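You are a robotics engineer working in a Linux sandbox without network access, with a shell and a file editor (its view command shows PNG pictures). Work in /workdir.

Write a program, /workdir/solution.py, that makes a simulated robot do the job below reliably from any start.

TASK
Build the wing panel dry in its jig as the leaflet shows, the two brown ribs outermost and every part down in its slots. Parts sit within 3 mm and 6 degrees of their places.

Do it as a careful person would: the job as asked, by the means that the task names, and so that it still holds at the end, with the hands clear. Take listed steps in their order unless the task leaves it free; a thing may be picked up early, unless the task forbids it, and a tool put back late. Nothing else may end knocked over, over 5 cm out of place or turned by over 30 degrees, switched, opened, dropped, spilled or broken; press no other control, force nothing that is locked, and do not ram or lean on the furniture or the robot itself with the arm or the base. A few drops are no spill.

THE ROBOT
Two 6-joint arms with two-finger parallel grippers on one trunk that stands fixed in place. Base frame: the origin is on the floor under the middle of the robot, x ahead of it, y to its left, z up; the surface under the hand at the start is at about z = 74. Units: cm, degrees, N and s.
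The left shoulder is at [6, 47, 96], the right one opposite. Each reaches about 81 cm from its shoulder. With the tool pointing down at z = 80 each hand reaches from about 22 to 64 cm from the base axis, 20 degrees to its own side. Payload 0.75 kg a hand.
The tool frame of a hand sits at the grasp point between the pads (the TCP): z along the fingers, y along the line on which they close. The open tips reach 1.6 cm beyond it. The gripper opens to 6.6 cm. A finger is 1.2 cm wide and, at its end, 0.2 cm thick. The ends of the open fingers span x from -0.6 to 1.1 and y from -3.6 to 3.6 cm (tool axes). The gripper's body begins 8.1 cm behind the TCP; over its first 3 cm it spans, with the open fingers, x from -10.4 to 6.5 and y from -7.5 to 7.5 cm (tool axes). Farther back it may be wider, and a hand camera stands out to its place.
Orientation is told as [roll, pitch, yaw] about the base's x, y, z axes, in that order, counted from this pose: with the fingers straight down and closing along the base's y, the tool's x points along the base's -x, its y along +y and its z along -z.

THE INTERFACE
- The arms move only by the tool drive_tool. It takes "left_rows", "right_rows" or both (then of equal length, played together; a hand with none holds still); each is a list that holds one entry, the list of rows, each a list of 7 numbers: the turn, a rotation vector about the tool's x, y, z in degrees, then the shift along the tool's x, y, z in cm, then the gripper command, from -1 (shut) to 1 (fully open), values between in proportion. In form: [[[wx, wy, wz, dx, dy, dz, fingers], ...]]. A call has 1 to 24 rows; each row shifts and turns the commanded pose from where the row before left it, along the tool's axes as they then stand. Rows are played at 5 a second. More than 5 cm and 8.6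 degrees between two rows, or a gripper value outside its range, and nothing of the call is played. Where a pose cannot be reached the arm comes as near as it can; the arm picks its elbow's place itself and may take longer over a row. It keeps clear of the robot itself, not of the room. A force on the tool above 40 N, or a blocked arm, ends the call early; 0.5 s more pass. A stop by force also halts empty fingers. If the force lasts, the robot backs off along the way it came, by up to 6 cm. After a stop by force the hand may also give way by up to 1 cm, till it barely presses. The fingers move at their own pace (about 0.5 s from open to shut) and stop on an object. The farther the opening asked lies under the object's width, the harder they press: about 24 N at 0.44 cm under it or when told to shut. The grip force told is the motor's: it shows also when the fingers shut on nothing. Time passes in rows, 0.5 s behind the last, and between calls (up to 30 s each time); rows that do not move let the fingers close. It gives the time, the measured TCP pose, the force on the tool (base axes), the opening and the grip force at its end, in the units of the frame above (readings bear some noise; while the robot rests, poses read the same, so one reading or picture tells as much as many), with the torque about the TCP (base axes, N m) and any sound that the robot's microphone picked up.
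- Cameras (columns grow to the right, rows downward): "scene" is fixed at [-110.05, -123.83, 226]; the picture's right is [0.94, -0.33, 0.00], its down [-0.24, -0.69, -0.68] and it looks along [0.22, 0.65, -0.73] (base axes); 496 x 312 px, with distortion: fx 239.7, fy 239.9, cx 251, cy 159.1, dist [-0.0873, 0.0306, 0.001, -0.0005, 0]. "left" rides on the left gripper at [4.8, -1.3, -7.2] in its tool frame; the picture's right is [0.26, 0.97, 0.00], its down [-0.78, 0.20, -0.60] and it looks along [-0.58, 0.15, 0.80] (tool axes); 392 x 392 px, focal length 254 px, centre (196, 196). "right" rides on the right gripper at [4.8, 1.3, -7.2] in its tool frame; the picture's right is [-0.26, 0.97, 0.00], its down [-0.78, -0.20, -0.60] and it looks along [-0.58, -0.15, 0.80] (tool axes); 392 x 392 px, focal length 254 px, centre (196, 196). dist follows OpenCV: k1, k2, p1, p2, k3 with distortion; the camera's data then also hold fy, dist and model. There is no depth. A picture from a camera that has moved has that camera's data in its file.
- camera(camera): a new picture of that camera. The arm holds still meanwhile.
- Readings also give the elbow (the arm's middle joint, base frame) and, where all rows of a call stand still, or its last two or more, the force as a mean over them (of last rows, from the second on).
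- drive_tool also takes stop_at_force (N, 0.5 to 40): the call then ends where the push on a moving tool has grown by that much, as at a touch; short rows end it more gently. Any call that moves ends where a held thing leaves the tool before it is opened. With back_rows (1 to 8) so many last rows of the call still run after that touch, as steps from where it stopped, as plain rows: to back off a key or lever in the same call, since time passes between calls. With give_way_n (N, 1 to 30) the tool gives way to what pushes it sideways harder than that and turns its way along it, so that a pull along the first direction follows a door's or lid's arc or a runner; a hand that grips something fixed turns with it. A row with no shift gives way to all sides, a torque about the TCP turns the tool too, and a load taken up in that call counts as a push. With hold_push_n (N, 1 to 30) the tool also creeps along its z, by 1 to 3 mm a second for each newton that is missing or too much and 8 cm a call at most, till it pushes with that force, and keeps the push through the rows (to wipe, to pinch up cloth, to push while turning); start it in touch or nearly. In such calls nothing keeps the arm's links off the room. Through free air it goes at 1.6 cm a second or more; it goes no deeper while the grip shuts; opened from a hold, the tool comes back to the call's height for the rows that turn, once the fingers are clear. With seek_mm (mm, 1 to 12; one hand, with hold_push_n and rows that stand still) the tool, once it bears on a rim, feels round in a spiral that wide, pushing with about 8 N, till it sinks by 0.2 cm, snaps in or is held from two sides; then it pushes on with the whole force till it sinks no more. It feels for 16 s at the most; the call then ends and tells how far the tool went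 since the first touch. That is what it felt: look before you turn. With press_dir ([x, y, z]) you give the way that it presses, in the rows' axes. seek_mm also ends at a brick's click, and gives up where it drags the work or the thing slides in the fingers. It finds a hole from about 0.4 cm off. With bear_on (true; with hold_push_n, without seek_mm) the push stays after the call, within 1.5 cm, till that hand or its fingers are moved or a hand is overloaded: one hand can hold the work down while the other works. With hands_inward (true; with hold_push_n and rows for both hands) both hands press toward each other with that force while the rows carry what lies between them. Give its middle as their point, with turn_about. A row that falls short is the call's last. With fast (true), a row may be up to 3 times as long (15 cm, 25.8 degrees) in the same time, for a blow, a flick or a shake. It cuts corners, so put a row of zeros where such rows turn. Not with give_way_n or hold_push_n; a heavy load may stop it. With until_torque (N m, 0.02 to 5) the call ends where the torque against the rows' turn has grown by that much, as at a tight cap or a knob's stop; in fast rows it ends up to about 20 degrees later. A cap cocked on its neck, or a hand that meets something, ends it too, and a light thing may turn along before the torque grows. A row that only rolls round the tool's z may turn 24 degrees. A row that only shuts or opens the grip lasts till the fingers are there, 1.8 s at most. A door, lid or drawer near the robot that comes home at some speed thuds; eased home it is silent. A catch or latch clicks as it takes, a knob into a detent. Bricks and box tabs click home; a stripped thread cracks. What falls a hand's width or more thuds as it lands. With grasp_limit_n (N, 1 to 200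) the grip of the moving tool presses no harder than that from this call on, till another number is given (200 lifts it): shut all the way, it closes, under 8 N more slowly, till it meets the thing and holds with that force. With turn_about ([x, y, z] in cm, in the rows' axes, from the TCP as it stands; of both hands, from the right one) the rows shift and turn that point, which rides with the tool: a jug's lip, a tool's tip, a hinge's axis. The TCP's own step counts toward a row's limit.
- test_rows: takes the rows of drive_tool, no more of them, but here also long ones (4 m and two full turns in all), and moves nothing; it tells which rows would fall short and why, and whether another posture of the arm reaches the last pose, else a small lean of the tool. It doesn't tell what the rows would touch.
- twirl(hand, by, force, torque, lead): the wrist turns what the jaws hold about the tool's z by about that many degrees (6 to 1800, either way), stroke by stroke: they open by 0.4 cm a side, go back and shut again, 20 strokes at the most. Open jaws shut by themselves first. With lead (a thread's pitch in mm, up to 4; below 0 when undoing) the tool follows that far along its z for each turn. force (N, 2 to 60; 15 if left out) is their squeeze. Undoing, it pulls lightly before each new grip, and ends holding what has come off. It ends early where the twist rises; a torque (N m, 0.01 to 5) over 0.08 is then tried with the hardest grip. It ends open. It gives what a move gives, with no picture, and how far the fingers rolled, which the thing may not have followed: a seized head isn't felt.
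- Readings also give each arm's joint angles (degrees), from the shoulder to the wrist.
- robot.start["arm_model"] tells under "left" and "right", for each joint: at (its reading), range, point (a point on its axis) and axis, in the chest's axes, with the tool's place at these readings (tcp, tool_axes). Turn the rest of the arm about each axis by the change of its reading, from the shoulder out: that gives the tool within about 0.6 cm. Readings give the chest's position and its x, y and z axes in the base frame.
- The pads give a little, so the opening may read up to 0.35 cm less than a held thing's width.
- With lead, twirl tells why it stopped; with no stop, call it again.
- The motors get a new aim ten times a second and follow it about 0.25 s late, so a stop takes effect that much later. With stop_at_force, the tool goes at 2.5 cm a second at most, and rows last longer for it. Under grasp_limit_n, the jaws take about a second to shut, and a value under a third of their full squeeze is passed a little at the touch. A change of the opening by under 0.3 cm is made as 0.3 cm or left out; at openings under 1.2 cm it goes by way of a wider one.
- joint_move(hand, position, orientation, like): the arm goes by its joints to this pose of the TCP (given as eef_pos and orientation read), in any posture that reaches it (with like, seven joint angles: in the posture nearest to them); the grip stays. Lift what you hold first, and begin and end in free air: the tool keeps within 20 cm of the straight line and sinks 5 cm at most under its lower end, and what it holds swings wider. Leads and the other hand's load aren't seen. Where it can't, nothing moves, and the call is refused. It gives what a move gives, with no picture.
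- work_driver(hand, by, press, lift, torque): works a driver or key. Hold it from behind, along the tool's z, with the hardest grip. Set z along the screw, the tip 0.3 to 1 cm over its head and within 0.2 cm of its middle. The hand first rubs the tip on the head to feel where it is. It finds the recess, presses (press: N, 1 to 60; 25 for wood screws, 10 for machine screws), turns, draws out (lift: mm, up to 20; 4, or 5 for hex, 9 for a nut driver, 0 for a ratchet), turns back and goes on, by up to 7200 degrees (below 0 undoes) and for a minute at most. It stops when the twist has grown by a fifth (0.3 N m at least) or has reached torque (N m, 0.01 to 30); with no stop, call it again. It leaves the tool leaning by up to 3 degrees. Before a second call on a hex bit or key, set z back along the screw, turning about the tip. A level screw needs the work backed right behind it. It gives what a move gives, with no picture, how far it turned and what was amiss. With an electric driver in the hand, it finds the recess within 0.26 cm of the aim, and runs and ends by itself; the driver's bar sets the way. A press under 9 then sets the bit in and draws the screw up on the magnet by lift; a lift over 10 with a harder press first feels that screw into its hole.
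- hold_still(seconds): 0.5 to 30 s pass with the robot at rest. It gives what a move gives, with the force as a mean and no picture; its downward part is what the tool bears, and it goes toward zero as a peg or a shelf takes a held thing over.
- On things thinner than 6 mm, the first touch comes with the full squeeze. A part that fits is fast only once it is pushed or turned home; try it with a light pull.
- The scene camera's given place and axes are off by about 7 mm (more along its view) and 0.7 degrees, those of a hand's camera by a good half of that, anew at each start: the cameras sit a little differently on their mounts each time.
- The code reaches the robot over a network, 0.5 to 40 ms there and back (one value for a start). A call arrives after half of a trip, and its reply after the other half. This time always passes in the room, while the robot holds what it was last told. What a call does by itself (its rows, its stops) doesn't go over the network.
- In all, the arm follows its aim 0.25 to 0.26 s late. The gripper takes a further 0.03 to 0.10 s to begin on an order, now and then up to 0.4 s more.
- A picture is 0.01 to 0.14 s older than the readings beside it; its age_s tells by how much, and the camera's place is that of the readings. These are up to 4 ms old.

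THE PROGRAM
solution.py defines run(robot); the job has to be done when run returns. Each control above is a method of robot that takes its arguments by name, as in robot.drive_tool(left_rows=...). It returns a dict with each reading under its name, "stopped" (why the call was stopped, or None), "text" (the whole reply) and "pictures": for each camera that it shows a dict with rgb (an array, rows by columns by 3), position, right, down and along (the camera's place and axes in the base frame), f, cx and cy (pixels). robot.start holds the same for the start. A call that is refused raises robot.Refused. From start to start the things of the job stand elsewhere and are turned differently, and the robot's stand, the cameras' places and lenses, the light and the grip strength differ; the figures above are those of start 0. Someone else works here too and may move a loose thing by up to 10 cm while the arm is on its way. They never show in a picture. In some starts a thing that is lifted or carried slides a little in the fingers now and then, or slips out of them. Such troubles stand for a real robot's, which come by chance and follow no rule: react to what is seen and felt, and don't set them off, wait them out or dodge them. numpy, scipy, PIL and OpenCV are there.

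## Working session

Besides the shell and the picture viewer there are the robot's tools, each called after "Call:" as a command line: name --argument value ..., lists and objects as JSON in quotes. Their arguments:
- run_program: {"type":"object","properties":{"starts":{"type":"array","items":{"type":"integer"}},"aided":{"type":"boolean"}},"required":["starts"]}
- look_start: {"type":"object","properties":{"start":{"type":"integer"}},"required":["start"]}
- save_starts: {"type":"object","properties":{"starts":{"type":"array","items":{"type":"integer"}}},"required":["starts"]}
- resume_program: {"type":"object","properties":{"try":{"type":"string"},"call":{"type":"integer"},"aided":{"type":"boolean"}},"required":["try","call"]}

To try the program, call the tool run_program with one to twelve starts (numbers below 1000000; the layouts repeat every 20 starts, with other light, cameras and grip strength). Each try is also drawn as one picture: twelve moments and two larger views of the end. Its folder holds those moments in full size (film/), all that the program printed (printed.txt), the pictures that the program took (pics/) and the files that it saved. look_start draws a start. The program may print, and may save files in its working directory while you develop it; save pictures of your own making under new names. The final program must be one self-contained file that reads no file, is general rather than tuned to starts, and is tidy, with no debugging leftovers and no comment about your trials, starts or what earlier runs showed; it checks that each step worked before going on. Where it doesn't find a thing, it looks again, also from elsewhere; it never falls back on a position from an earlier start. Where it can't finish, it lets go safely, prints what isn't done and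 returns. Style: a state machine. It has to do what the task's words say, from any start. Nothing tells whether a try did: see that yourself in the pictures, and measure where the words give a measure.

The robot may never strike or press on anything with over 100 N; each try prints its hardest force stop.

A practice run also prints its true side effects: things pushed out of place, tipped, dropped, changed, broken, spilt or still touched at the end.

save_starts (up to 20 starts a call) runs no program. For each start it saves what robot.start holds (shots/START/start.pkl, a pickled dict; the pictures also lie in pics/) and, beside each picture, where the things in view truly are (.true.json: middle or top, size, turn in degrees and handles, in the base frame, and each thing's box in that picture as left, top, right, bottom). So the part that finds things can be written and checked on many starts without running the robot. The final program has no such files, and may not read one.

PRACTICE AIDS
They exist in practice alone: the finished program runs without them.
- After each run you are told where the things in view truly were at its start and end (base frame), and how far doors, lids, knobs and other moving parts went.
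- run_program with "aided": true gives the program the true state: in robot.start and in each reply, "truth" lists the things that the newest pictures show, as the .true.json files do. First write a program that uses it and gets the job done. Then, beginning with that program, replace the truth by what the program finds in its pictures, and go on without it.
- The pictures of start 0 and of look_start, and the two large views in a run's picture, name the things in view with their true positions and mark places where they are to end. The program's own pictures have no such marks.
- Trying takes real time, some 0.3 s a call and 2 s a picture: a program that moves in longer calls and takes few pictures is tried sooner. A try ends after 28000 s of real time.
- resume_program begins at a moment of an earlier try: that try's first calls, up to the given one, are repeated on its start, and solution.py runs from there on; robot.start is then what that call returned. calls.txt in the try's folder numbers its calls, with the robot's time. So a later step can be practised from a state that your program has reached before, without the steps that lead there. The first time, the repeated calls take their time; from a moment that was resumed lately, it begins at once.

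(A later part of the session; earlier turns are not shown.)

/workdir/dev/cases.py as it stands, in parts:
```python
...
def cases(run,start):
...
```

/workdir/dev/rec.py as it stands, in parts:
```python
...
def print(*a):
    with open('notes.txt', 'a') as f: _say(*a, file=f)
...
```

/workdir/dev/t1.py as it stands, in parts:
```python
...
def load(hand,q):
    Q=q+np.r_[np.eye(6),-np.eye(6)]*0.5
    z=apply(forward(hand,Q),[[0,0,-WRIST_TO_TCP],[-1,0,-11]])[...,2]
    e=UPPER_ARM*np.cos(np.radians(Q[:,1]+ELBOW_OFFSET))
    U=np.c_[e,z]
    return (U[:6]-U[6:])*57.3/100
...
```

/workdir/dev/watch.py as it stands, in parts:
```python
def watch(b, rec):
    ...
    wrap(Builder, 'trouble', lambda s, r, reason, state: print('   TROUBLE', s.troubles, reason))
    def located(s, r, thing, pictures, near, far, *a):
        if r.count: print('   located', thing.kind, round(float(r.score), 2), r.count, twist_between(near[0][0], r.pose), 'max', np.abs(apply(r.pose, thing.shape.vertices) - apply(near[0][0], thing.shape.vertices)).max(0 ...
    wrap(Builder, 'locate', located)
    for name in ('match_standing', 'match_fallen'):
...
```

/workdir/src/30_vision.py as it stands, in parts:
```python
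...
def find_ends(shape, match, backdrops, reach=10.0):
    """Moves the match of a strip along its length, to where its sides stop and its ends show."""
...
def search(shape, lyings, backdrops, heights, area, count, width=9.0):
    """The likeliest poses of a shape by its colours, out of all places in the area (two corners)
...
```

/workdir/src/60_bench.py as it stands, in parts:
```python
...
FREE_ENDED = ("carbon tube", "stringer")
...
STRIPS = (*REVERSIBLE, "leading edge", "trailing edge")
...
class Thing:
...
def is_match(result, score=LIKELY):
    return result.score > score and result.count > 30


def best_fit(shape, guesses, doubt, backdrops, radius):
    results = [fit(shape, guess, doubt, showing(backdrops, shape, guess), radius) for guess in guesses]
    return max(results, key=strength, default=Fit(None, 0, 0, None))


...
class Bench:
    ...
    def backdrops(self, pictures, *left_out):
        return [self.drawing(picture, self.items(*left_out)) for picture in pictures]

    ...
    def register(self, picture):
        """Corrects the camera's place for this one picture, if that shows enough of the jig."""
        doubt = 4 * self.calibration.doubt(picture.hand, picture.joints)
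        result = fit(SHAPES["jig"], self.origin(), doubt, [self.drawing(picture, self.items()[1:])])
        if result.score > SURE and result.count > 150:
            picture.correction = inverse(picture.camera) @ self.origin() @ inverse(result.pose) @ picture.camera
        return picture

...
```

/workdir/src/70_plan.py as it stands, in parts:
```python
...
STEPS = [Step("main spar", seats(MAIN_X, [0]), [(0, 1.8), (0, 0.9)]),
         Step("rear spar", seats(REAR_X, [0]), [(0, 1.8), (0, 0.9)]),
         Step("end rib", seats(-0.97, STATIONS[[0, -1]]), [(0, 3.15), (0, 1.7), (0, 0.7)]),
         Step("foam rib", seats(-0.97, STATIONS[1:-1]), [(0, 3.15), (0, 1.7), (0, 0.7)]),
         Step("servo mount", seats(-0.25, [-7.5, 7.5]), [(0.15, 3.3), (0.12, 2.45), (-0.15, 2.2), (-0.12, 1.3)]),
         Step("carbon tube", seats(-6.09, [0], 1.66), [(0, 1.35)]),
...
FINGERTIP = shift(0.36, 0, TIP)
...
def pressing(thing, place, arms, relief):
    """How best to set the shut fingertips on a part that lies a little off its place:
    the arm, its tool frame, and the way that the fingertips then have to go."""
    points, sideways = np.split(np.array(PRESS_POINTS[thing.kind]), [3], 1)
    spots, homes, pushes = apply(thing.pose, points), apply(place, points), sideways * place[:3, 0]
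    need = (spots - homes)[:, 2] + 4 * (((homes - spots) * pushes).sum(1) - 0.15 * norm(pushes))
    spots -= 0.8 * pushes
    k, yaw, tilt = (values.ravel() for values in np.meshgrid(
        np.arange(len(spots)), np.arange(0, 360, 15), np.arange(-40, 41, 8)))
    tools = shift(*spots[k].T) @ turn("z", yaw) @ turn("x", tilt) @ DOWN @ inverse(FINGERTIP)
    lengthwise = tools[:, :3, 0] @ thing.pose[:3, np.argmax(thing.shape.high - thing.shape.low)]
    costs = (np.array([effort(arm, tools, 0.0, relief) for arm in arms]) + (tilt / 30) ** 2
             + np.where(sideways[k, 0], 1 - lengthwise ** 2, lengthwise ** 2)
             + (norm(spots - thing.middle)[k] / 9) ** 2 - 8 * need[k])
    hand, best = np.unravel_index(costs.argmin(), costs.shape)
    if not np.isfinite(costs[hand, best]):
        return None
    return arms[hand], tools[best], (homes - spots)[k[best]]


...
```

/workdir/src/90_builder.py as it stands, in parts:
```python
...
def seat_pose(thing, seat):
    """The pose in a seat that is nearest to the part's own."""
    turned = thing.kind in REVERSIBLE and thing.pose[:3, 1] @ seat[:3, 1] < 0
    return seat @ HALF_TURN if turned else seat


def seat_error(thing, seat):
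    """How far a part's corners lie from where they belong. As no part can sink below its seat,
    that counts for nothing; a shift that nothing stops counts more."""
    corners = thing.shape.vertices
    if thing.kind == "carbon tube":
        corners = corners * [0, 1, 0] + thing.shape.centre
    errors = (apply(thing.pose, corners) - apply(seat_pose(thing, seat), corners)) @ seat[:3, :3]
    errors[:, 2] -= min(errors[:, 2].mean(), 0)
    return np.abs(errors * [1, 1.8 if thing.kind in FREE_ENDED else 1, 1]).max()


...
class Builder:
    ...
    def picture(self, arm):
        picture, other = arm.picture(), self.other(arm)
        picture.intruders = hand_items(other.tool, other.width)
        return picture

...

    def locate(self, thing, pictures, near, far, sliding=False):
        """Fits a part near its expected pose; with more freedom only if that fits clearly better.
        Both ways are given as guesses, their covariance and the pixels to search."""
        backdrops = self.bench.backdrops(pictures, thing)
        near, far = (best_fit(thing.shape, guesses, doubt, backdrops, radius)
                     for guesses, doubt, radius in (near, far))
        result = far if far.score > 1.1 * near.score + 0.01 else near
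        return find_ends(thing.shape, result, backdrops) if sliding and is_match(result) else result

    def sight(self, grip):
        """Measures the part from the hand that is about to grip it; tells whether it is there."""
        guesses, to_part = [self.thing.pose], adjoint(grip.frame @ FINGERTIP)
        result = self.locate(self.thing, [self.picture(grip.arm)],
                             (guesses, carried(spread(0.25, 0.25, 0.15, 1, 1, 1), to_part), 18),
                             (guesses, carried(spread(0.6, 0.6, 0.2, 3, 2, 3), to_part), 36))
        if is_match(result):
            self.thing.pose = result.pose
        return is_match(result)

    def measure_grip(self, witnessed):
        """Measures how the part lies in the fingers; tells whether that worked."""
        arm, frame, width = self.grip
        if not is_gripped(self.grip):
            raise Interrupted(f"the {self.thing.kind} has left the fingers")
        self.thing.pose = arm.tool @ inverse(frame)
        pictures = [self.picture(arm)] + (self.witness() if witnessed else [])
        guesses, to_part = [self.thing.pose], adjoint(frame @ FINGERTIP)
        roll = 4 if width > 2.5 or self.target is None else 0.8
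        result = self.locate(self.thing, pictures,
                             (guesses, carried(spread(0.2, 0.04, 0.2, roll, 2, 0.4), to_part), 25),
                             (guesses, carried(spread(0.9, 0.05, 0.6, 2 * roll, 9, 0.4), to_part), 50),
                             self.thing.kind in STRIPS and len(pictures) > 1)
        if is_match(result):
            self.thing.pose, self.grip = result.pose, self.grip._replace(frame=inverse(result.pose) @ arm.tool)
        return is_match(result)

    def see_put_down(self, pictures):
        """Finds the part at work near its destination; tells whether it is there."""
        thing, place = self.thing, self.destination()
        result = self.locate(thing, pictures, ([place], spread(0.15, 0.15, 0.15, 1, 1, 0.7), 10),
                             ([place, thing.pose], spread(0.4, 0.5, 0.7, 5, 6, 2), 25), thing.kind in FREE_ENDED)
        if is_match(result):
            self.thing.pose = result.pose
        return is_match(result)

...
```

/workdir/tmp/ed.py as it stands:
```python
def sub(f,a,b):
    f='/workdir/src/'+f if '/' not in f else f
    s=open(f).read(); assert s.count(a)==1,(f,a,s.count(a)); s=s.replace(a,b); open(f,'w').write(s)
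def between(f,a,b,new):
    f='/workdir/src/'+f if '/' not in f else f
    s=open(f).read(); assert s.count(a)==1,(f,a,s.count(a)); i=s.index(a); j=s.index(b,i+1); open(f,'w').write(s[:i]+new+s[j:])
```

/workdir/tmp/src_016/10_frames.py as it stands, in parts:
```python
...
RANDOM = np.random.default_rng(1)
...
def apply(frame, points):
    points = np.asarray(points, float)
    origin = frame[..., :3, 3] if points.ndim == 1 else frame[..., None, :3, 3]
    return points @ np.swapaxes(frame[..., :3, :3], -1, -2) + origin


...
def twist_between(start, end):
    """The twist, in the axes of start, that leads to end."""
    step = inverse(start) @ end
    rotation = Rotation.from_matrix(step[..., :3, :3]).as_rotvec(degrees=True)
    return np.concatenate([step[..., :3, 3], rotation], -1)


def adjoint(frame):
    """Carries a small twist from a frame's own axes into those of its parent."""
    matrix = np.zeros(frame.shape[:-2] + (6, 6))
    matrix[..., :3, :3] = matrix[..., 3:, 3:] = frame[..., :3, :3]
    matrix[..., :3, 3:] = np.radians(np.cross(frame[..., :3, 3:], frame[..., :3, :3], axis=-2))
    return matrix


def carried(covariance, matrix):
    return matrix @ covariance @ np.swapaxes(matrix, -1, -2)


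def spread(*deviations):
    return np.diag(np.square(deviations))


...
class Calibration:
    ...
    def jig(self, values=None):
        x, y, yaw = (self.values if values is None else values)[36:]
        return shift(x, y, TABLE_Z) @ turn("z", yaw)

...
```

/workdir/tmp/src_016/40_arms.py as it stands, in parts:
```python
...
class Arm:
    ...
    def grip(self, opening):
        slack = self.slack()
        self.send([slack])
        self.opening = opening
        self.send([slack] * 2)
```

View /workdir/tmp/a.png

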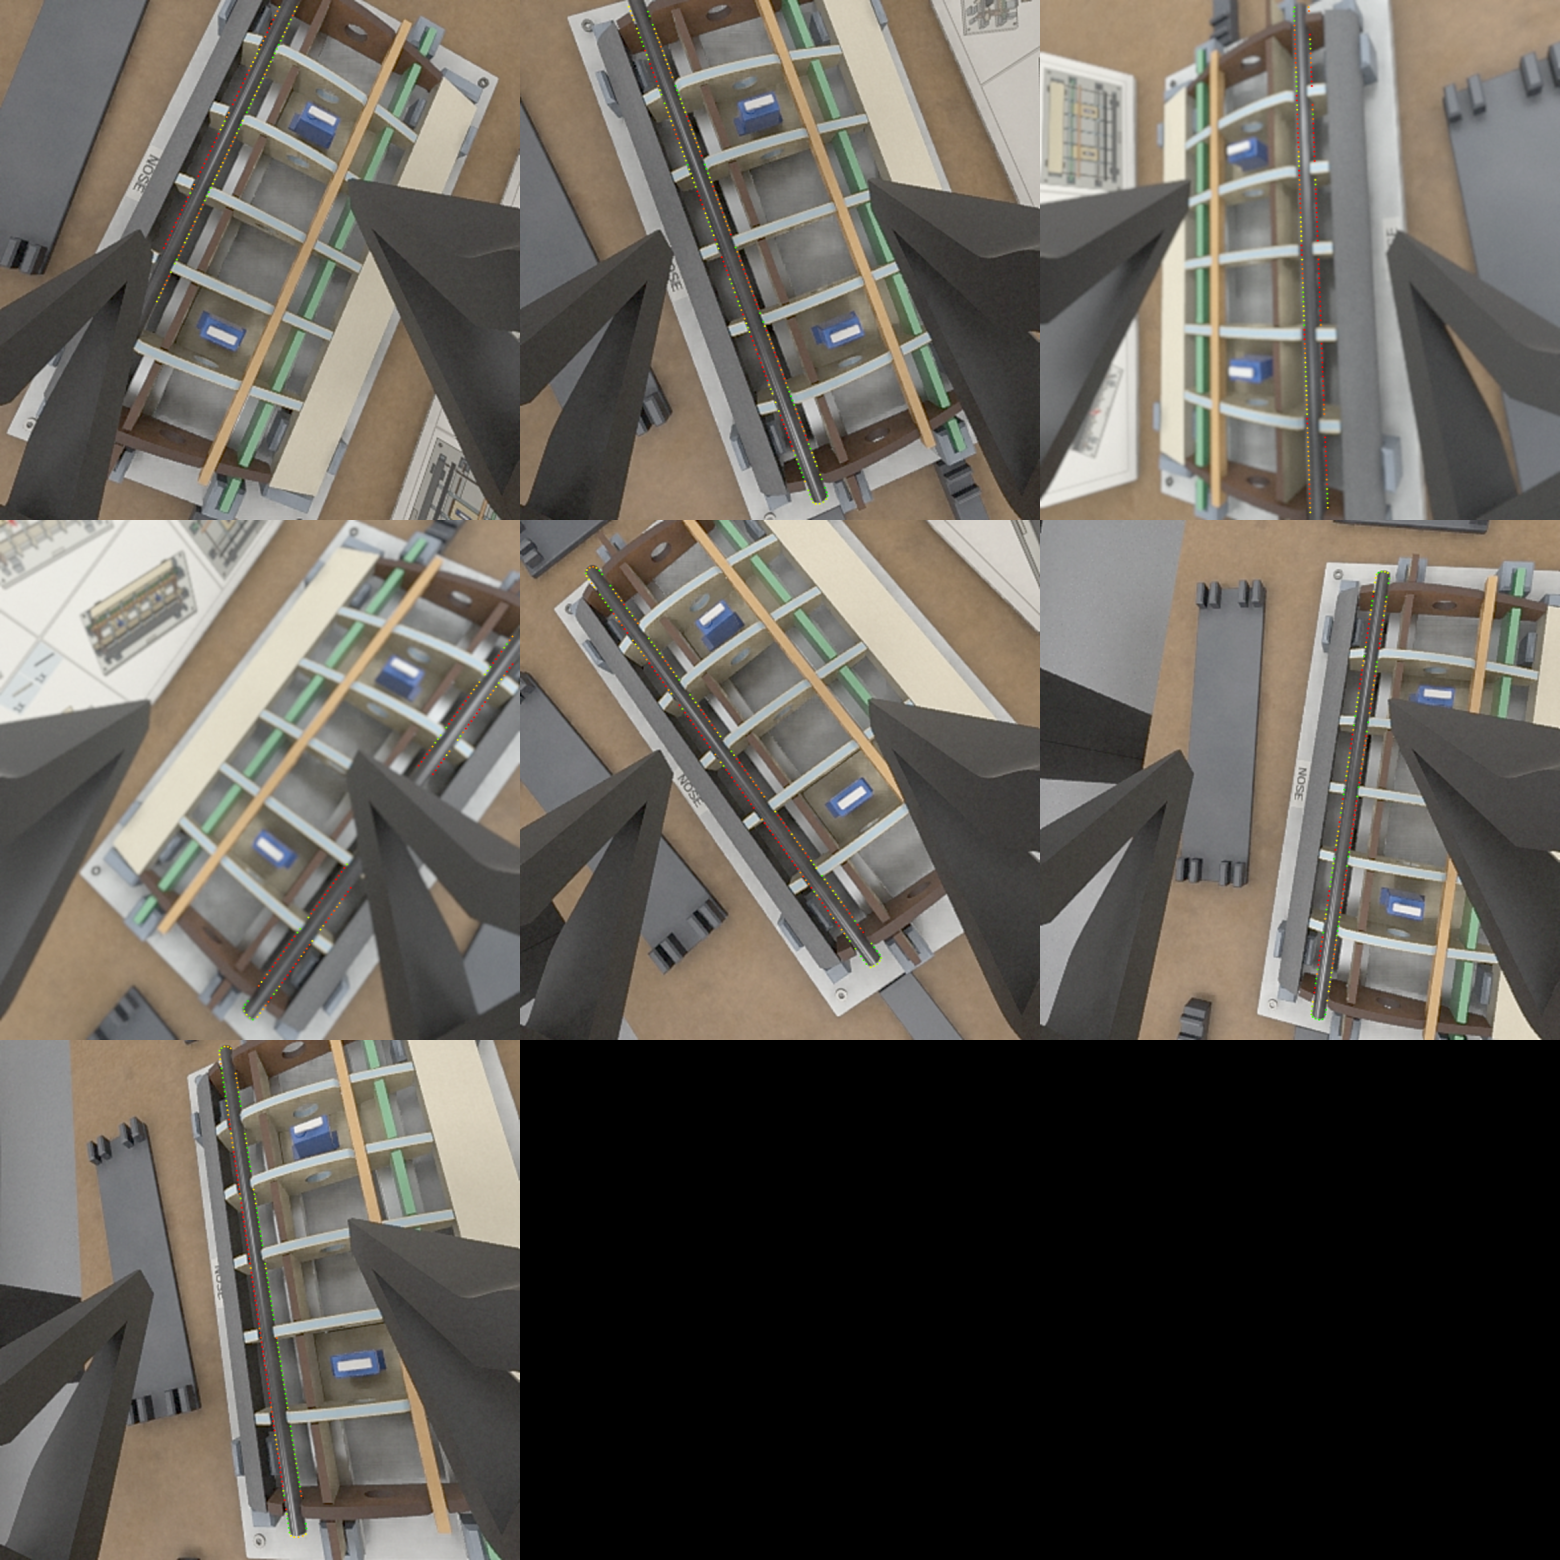

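```bash
cd /workdir && cat > dev/t_abs.py <<'E'
from cases import *
for a in sys.argv[1:]:
    run,start=map(int,a.split('_')); rows=[]
    for c,s,b,P,th in cases(run,start):
        if s['state'] not in('inspect','check') or s['seat'] is None: continue
        for p in P: b.register(p)
        if s['state']=='inspect': th.seat=s['seat']
        todo=[]
        step=next((st for st in STEPS if any(all(t.seat is None or not np.allclose(t.seat,x) for t in b.things) for x in st.seats)),None)
        if step and RANDOM.uniform()<(0.3 if 'rib' in step.kind else 1):
            seat=[x for x in step.seats if all(t.seat is None or not np.allclose(t.seat,x) for t in b.things)][0]
            todo.append((Thing(step.kind,None or np.eye(4)),seat,'absent'))
        todo+=[(t,t.seat,'present') for t in ([th] if s['state']=='inspect' else b.things) if t.seat is not None and (t.kind not in('foam rib','end rib') or RANDOM.uniform()<0.4)]
        for t,seat,w in todo:
            place=seat_pose(t,b.calibration.jig()@seat); bk=b.backdrops(P,t)
            R=[best_fit(t.shape,[place],d,bk,r) for d,r in ((spread(0.15,0.15,0.15,1,1,0.7),0),(spread(0.15,0.15,0.15,1,1,0.7),10),(spread(0.4,0.5,0.7,5,6,2),25))]
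            rows.append((t.kind,w,s['state'],start,s['n'],[(r.score,r.count,twist_between(place,r.pose),seat_error(Thing(t.kind,r.pose),place)) if r.count else (0,0,np.zeros(6),0) for r in R]))
    pickle.dump(rows,open(f'tmp/abs_{a}.pkl','wb'))
E
ls tmp/cases_*; time dev/par dev/t_abs.py $(ls tmp/cases_* | sed 's/.*cases_//; s/.pkl//')
cat > dev/t_abss.py <<'E'
from lib import *
rows=[r for f in glob.glob('tmp/abs_*.pkl') for r in pickle.load(open(f,'rb'))]
for st in STEPS:
    for w in('absent','present'):
        for state in('inspect','check'):
            R=[r[5] for r in rows if r[:3]==(st.kind,w,state) and r[5][0][1]>30]
            if R:
                A=np.array([[x[0] for x in r] for r in R]); Eo=np.array([[x[3] for x in r] for r in R])
                print(f'{st.kind:14s}{w:8s}{state:8s}',len(R),'still',np.percentile(A[:,0],[0,10,50,90,100]),'near',np.percentile(A[:,1],[0,50,100]),'far',np.percentile(A[:,2],[0,50,100]),'err',np.percentile(Eo[:,0],[50,90,100]))
E
python3 dev/t_abss.py
```

```text
tmp/cases_15_0.pkl
tmp/cases_15_1.pkl
tmp/cases_15_2.pkl
tmp/cases_15_3.pkl
tmp/cases_15_4.pkl
tmp/cases_15_5.pkl
tmp/cases_15_6.pkl
tmp/cases_15_7.pkl
tmp/cases_16_20.pkl
tmp/cases_16_24.pkl
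tmp/cases_16_26.pkl
tmp/cases_16_28.pkl
tmp/cases_16_32.pkl
tmp/cases_16_37.pkl
main spar     present inspect  14 still [0.57 0.58 0.6  0.64 0.66] near [0.57 0.6  0.66] far [0.57 0.6  0.66] err [0.05 0.05 0.06]
main spar     present check    15 still [0.44 0.46 0.5  0.56 0.58] near [0.44 0.51 0.58] far [0.43 0.5  0.58] err [0.07 0.27 0.37]
rear spar     absent  inspect  14 still [0.03 0.03 0.04 0.07 0.08] near [0.04 0.06 0.08] far [0.   0.05 0.19] err [0.14 0.4  0.59]
rear spar     present inspect  14 still [0.51 0.52 0.59 0.62 0.63] near [0.51 0.58 0.63] far [0.51 0.57 0.64] err [0.08 0.1  0.1 ]
rear spar     present check    15 still [0.5  0.51 0.57 0.61 0.63] near [0.5  0.57 0.63] far [0.45 0.56 0.63] err [0.1  0.14 0.15]
end rib       absent  inspect  5 still [0.03 0.03 0.03 0.09 0.13] near [0.02 0.03 0.11] far [0.03 0.04 0.16] err [0.14 0.45 0.61]
end rib       present inspect  12 still [0.41 0.41 0.47 0.56 0.61] near [0.41 0.48 0.62] far [0.41 0.48 0.61] err [0.08 0.11 0.13]
end rib       present check    13 still [0.44 0.48 0.62 0.66 0.68] near [0.44 0.62 0.68] far [0.45 0.62 0.67] err [0.1  0.12 0.14]
foam rib      absent  inspect  22 still [0.01 0.01 0.02 0.04 0.07] near [0.01 0.02 0.05] far [0.03 0.04 0.07] err [0.25 0.4  0.53]
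foam rib      present inspect  30 still [0.32 0.39 0.45 0.5  0.53] near [0.33 0.45 0.53] far [0.34 0.44 0.52] err [0.08 0.1  0.15]
foam rib      present check    31 still [0.29 0.36 0.38 0.44 0.46] near [0.3  0.39 0.45] far [0.29 0.39 0.46] err [0.11 0.14 0.25]
servo mount   absent  inspect  20 still [0.01 0.02 0.11 0.29 0.34] near [0.01 0.1  0.34] far [0.   0.09 0.33] err [0.08 0.21 0.26]
servo mount   present inspect  30 still [0.15 0.27 0.39 0.51 0.55] near [0.17 0.38 0.55] far [0.24 0.4  0.57] err [0.1  0.18 0.22]
servo mount   present check    30 still [0.22 0.24 0.32 0.37 0.43] near [0.22 0.31 0.43] far [0.23 0.31 0.43] err [0.09 0.15 0.16]
carbon tube   absent  inspect  14 still [0.01 0.02 0.03 0.25 0.27] near [0.02 0.07 0.27] far [0.03 0.13 0.26] err [0.1  0.24 0.28]
carbon tube   present inspect  16 still [0.48 0.51 0.58 0.64 0.66] near [0.48 0.59 0.66] far [0.47 0.57 0.7 ] err [0.11 0.32 0.45]
carbon tube   present check    15 still [0.32 0.33 0.42 0.48 0.55] near [0.3  0.42 0.55] far [0.16 0.42 0.55] err [0.11 0.41 0.66]
stringer      absent  inspect  15 still [0.01 0.02 0.05 0.08 0.12] near [0.02 0.06 0.1 ] far [0.04 0.08 0.19] err [0.27 0.41 0.57]
stringer      present inspect  15 still [0.49 0.51 0.56 0.59 0.71] near [0.47 0.56 0.69] far [0.41 0.55 0.7 ] err [0.13 0.22 0.26]
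stringer      present check    15 still [0.46 0.48 0.56 0.64 0.65] near [0.44 0.57 0.65] far [0.48 0.54 0.64] err [0.09 0.18 0.19]
leading edge  absent  inspect  15 still [0.04 0.05 0.09 0.15 0.21] near [0.04 0.09 0.17] far [0.12 0.23 0.44] err [0.18 0.33 0.45]
leading edge  present inspect  14 still [0.42 0.43 0.49 0.52 0.53] near [0.4  0.49 0.56] far [0.41 0.51 0.57] err [0.12 0.22 0.3 ]
leading edge  present check    15 still [0.41 0.49 0.54 0.57 0.58] near [0.41 0.55 0.58] far [0.4  0.55 0.59] err [0.09 0.13 0.14]
trailing edge absent  inspect  14 still [0.04 0.05 0.08 0.12 0.12] near [0.03 0.07 0.14] far [0.  0.1 0.3] err [0.19 0.29 0.31]
trailing edge present inspect  22 still [0.22 0.27 0.54 0.73 0.77] near [0.19 0.54 0.77] far [0.53 0.69 0.81] err [0.42 0.56 0.8 ]
trailing edge present check    15 still [0.6  0.64 0.68 0.73 0.75] near [0.59 0.68 0.75] far [0.59 0.68 0.75] err [0.08 0.1  0.1 ]
real	3m1.703s
user	4m52.984s
sys	0m8.427s
```

```bash
cd /workdir && cat > tmp/e1.py <<'E'
from ed import *
between('90_builder.py','    def locate(self','    def sight(self','''    def locate(self, pictures, guesses, searches, sliding=False, lowest=-np.inf):
        """Fits the part at work from some guesses, by ever freer searches (a covariance and a radius
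        in pixels). A freer one counts only if it fits clearly better and does not lie too low."""
        shape, backdrops = self.thing.shape, self.bench.backdrops(pictures, self.thing)
        best = best_fit(shape, guesses[:1], searches[0][0], backdrops, 0)
        for doubt, radius in searches:
            result = best_fit(shape, guesses, doubt, backdrops, radius)
            if result.score > 1.1 * best.score + 0.01 and apply(result.pose, shape.centre)[2] > lowest:
                best = result
        return find_ends(shape, best, backdrops) if sliding and is_match(best) else best

''')
between('90_builder.py','        guesses, to_part = [self.thing.pose], adjoint(grip.frame @ FINGERTIP)','        if is_match(result):','''        to_part = adjoint(grip.frame @ FINGERTIP)
        result = self.locate([self.picture(grip.arm)], [self.thing.pose],
                             [(carried(spread(0.25, 0.25, 0.15, 1, 1, 1), to_part), 18),
                              (carried(spread(0.6, 0.6, 0.2, 3, 2, 3), to_part), 36)])
''')
between('90_builder.py','        guesses, to_part = [self.thing.pose], adjoint(frame @ FINGERTIP)','        if is_match(result):','''        to_part, roll = adjoint(frame @ FINGERTIP), 4 if width > 2.5 or self.target is None else 0.8
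        result = self.locate(pictures, [self.thing.pose],
                             [(carried(spread(0.2, 0.04, 0.2, roll, 2, 0.4), to_part), 25),
                              (carried(spread(0.9, 0.05, 0.6, 2 * roll, 9, 0.4), to_part), 50)],
                             self.thing.kind in STRIPS and len(pictures) > 1)
''')
between('90_builder.py','        result = self.locate(thing, pictures, ([place]','        if is_match(result):','''        result = self.locate(pictures, [place, thing.pose],
                             [(spread(0.15, 0.15, 0.15, 1, 1, 0.7), 10), (spread(0.4, 0.5, 0.7, 5, 6, 2), 25)],
                             thing.kind in FREE_ENDED, apply(place, thing.shape.centre)[2] - 0.35)
''')
sub('90_builder.py','1.8 if thing.kind in FREE_ENDED','1.35 if thing.kind in FREE_ENDED')
sub('70_plan.py','''    if not np.isfinite(costs[hand, best]):
        return None''','''    if not np.isfinite(costs[hand, best]) or need[k[best]] < 0.12:
        return None''')
sub('70_plan.py','''    """How best to set the shut fingertips on a part that lies a little off its place:
    the arm, its tool frame, and the way that the fingertips then have to go."""''','''    """How best to set the shut fingertips on a part that lies a little off its place, if that
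    can help: the arm, its tool frame, and the way that the fingertips then have to go."""''')
sub('/workdir/dev/watch.py','''    def located(s, r, thing, pictures, near, far, *a):
        if r.count: print('   located', thing.kind, round(float(r.score), 2), r.count, twist_between(near[0][0], r.pose), 'max', np.abs(apply(r.pose, thing.shape.vertices) - apply(near[0][0], thing.shape.vertices)).max(0))
''','''    def located(s, r, pictures, guesses, *a):
        thing = s.thing
        if r.count: print('   located', thing.kind, round(float(r.score), 2), r.count, twist_between(guesses[0], r.pose), 'max', np.abs(apply(r.pose, thing.shape.vertices) - apply(guesses[0], thing.shape.vertices)).max(0))
''')
E
cd tmp && python3 e1.py && cd .. && ./mk dev; grep -n "def best_fit" -A4 src/60_bench.py
```

```text
2373 solution.py
63:def best_fit(shape, guesses, doubt, backdrops, radius):
64-    results = [fit(shape, guess, doubt, showing(backdrops, shape, guess), radius) for guess in guesses]
65-    return max(results, key=strength, default=Fit(None, 0, 0, None))
66-
67-
```

```bash
cd /workdir && cat > tmp/e1.py <<'E'
from ed import *
between('90_builder.py','    def locate(self','    def sight(self','''    def locate(self, pictures, guesses, near, far, sliding=False, lowest=-np.inf):
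        """Fits the part at work near the first guess; more freely only if that fits clearly better
        and does not lie too low. Near and far are each a covariance and the pixels to search."""
        shape, backdrops = self.thing.shape, self.bench.backdrops(pictures, self.thing)
        best = max((best_fit(shape, guesses[:1], near[0], backdrops, radius) for radius in (0, near[1])),
                   key=lambda result: result.score)
        free = best_fit(shape, guesses, far[0], backdrops, far[1])
        if free.score > 1.1 * best.score + 0.01 and apply(free.pose, shape.centre)[2] > lowest:
            best = free
        return find_ends(shape, best, backdrops) if sliding and is_match(best) else best

''')
sub('90_builder.py','''                             [(carried(spread(0.25, 0.25, 0.15, 1, 1, 1), to_part), 18),
                              (carried(spread(0.6, 0.6, 0.2, 3, 2, 3), to_part), 36)])''','''                             (carried(spread(0.25, 0.25, 0.15, 1, 1, 1), to_part), 18),
                             (carried(spread(0.6, 0.6, 0.2, 3, 2, 3), to_part), 36))''')
sub('90_builder.py','''                             [(carried(spread(0.2, 0.04, 0.2, roll, 2, 0.4), to_part), 25),
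                              (carried(spread(0.9, 0.05, 0.6, 2 * roll, 9, 0.4), to_part), 50)],''','''                             (carried(spread(0.2, 0.04, 0.2, roll, 2, 0.4), to_part), 25),
                             (carried(spread(0.9, 0.05, 0.6, 2 * roll, 9, 0.4), to_part), 50),''')
sub('90_builder.py','''[(spread(0.15, 0.15, 0.15, 1, 1, 0.7), 10), (spread(0.4, 0.5, 0.7, 5, 6, 2), 25)],''','''(spread(0.15, 0.15, 0.15, 1, 1, 0.7), 10), (spread(0.4, 0.5, 0.7, 5, 6, 2), 25),''')
E
cd tmp && python3 e1.py && cd .. && ./mk dev; rm -rf tmp/src_018; cp -r src tmp/src_018; df -h /workdir | tail -1; du -sh runs
```

```text
2373 solution.py
/dev/vda        252G  4.8G   77G   6% /
2.5G	runs
```

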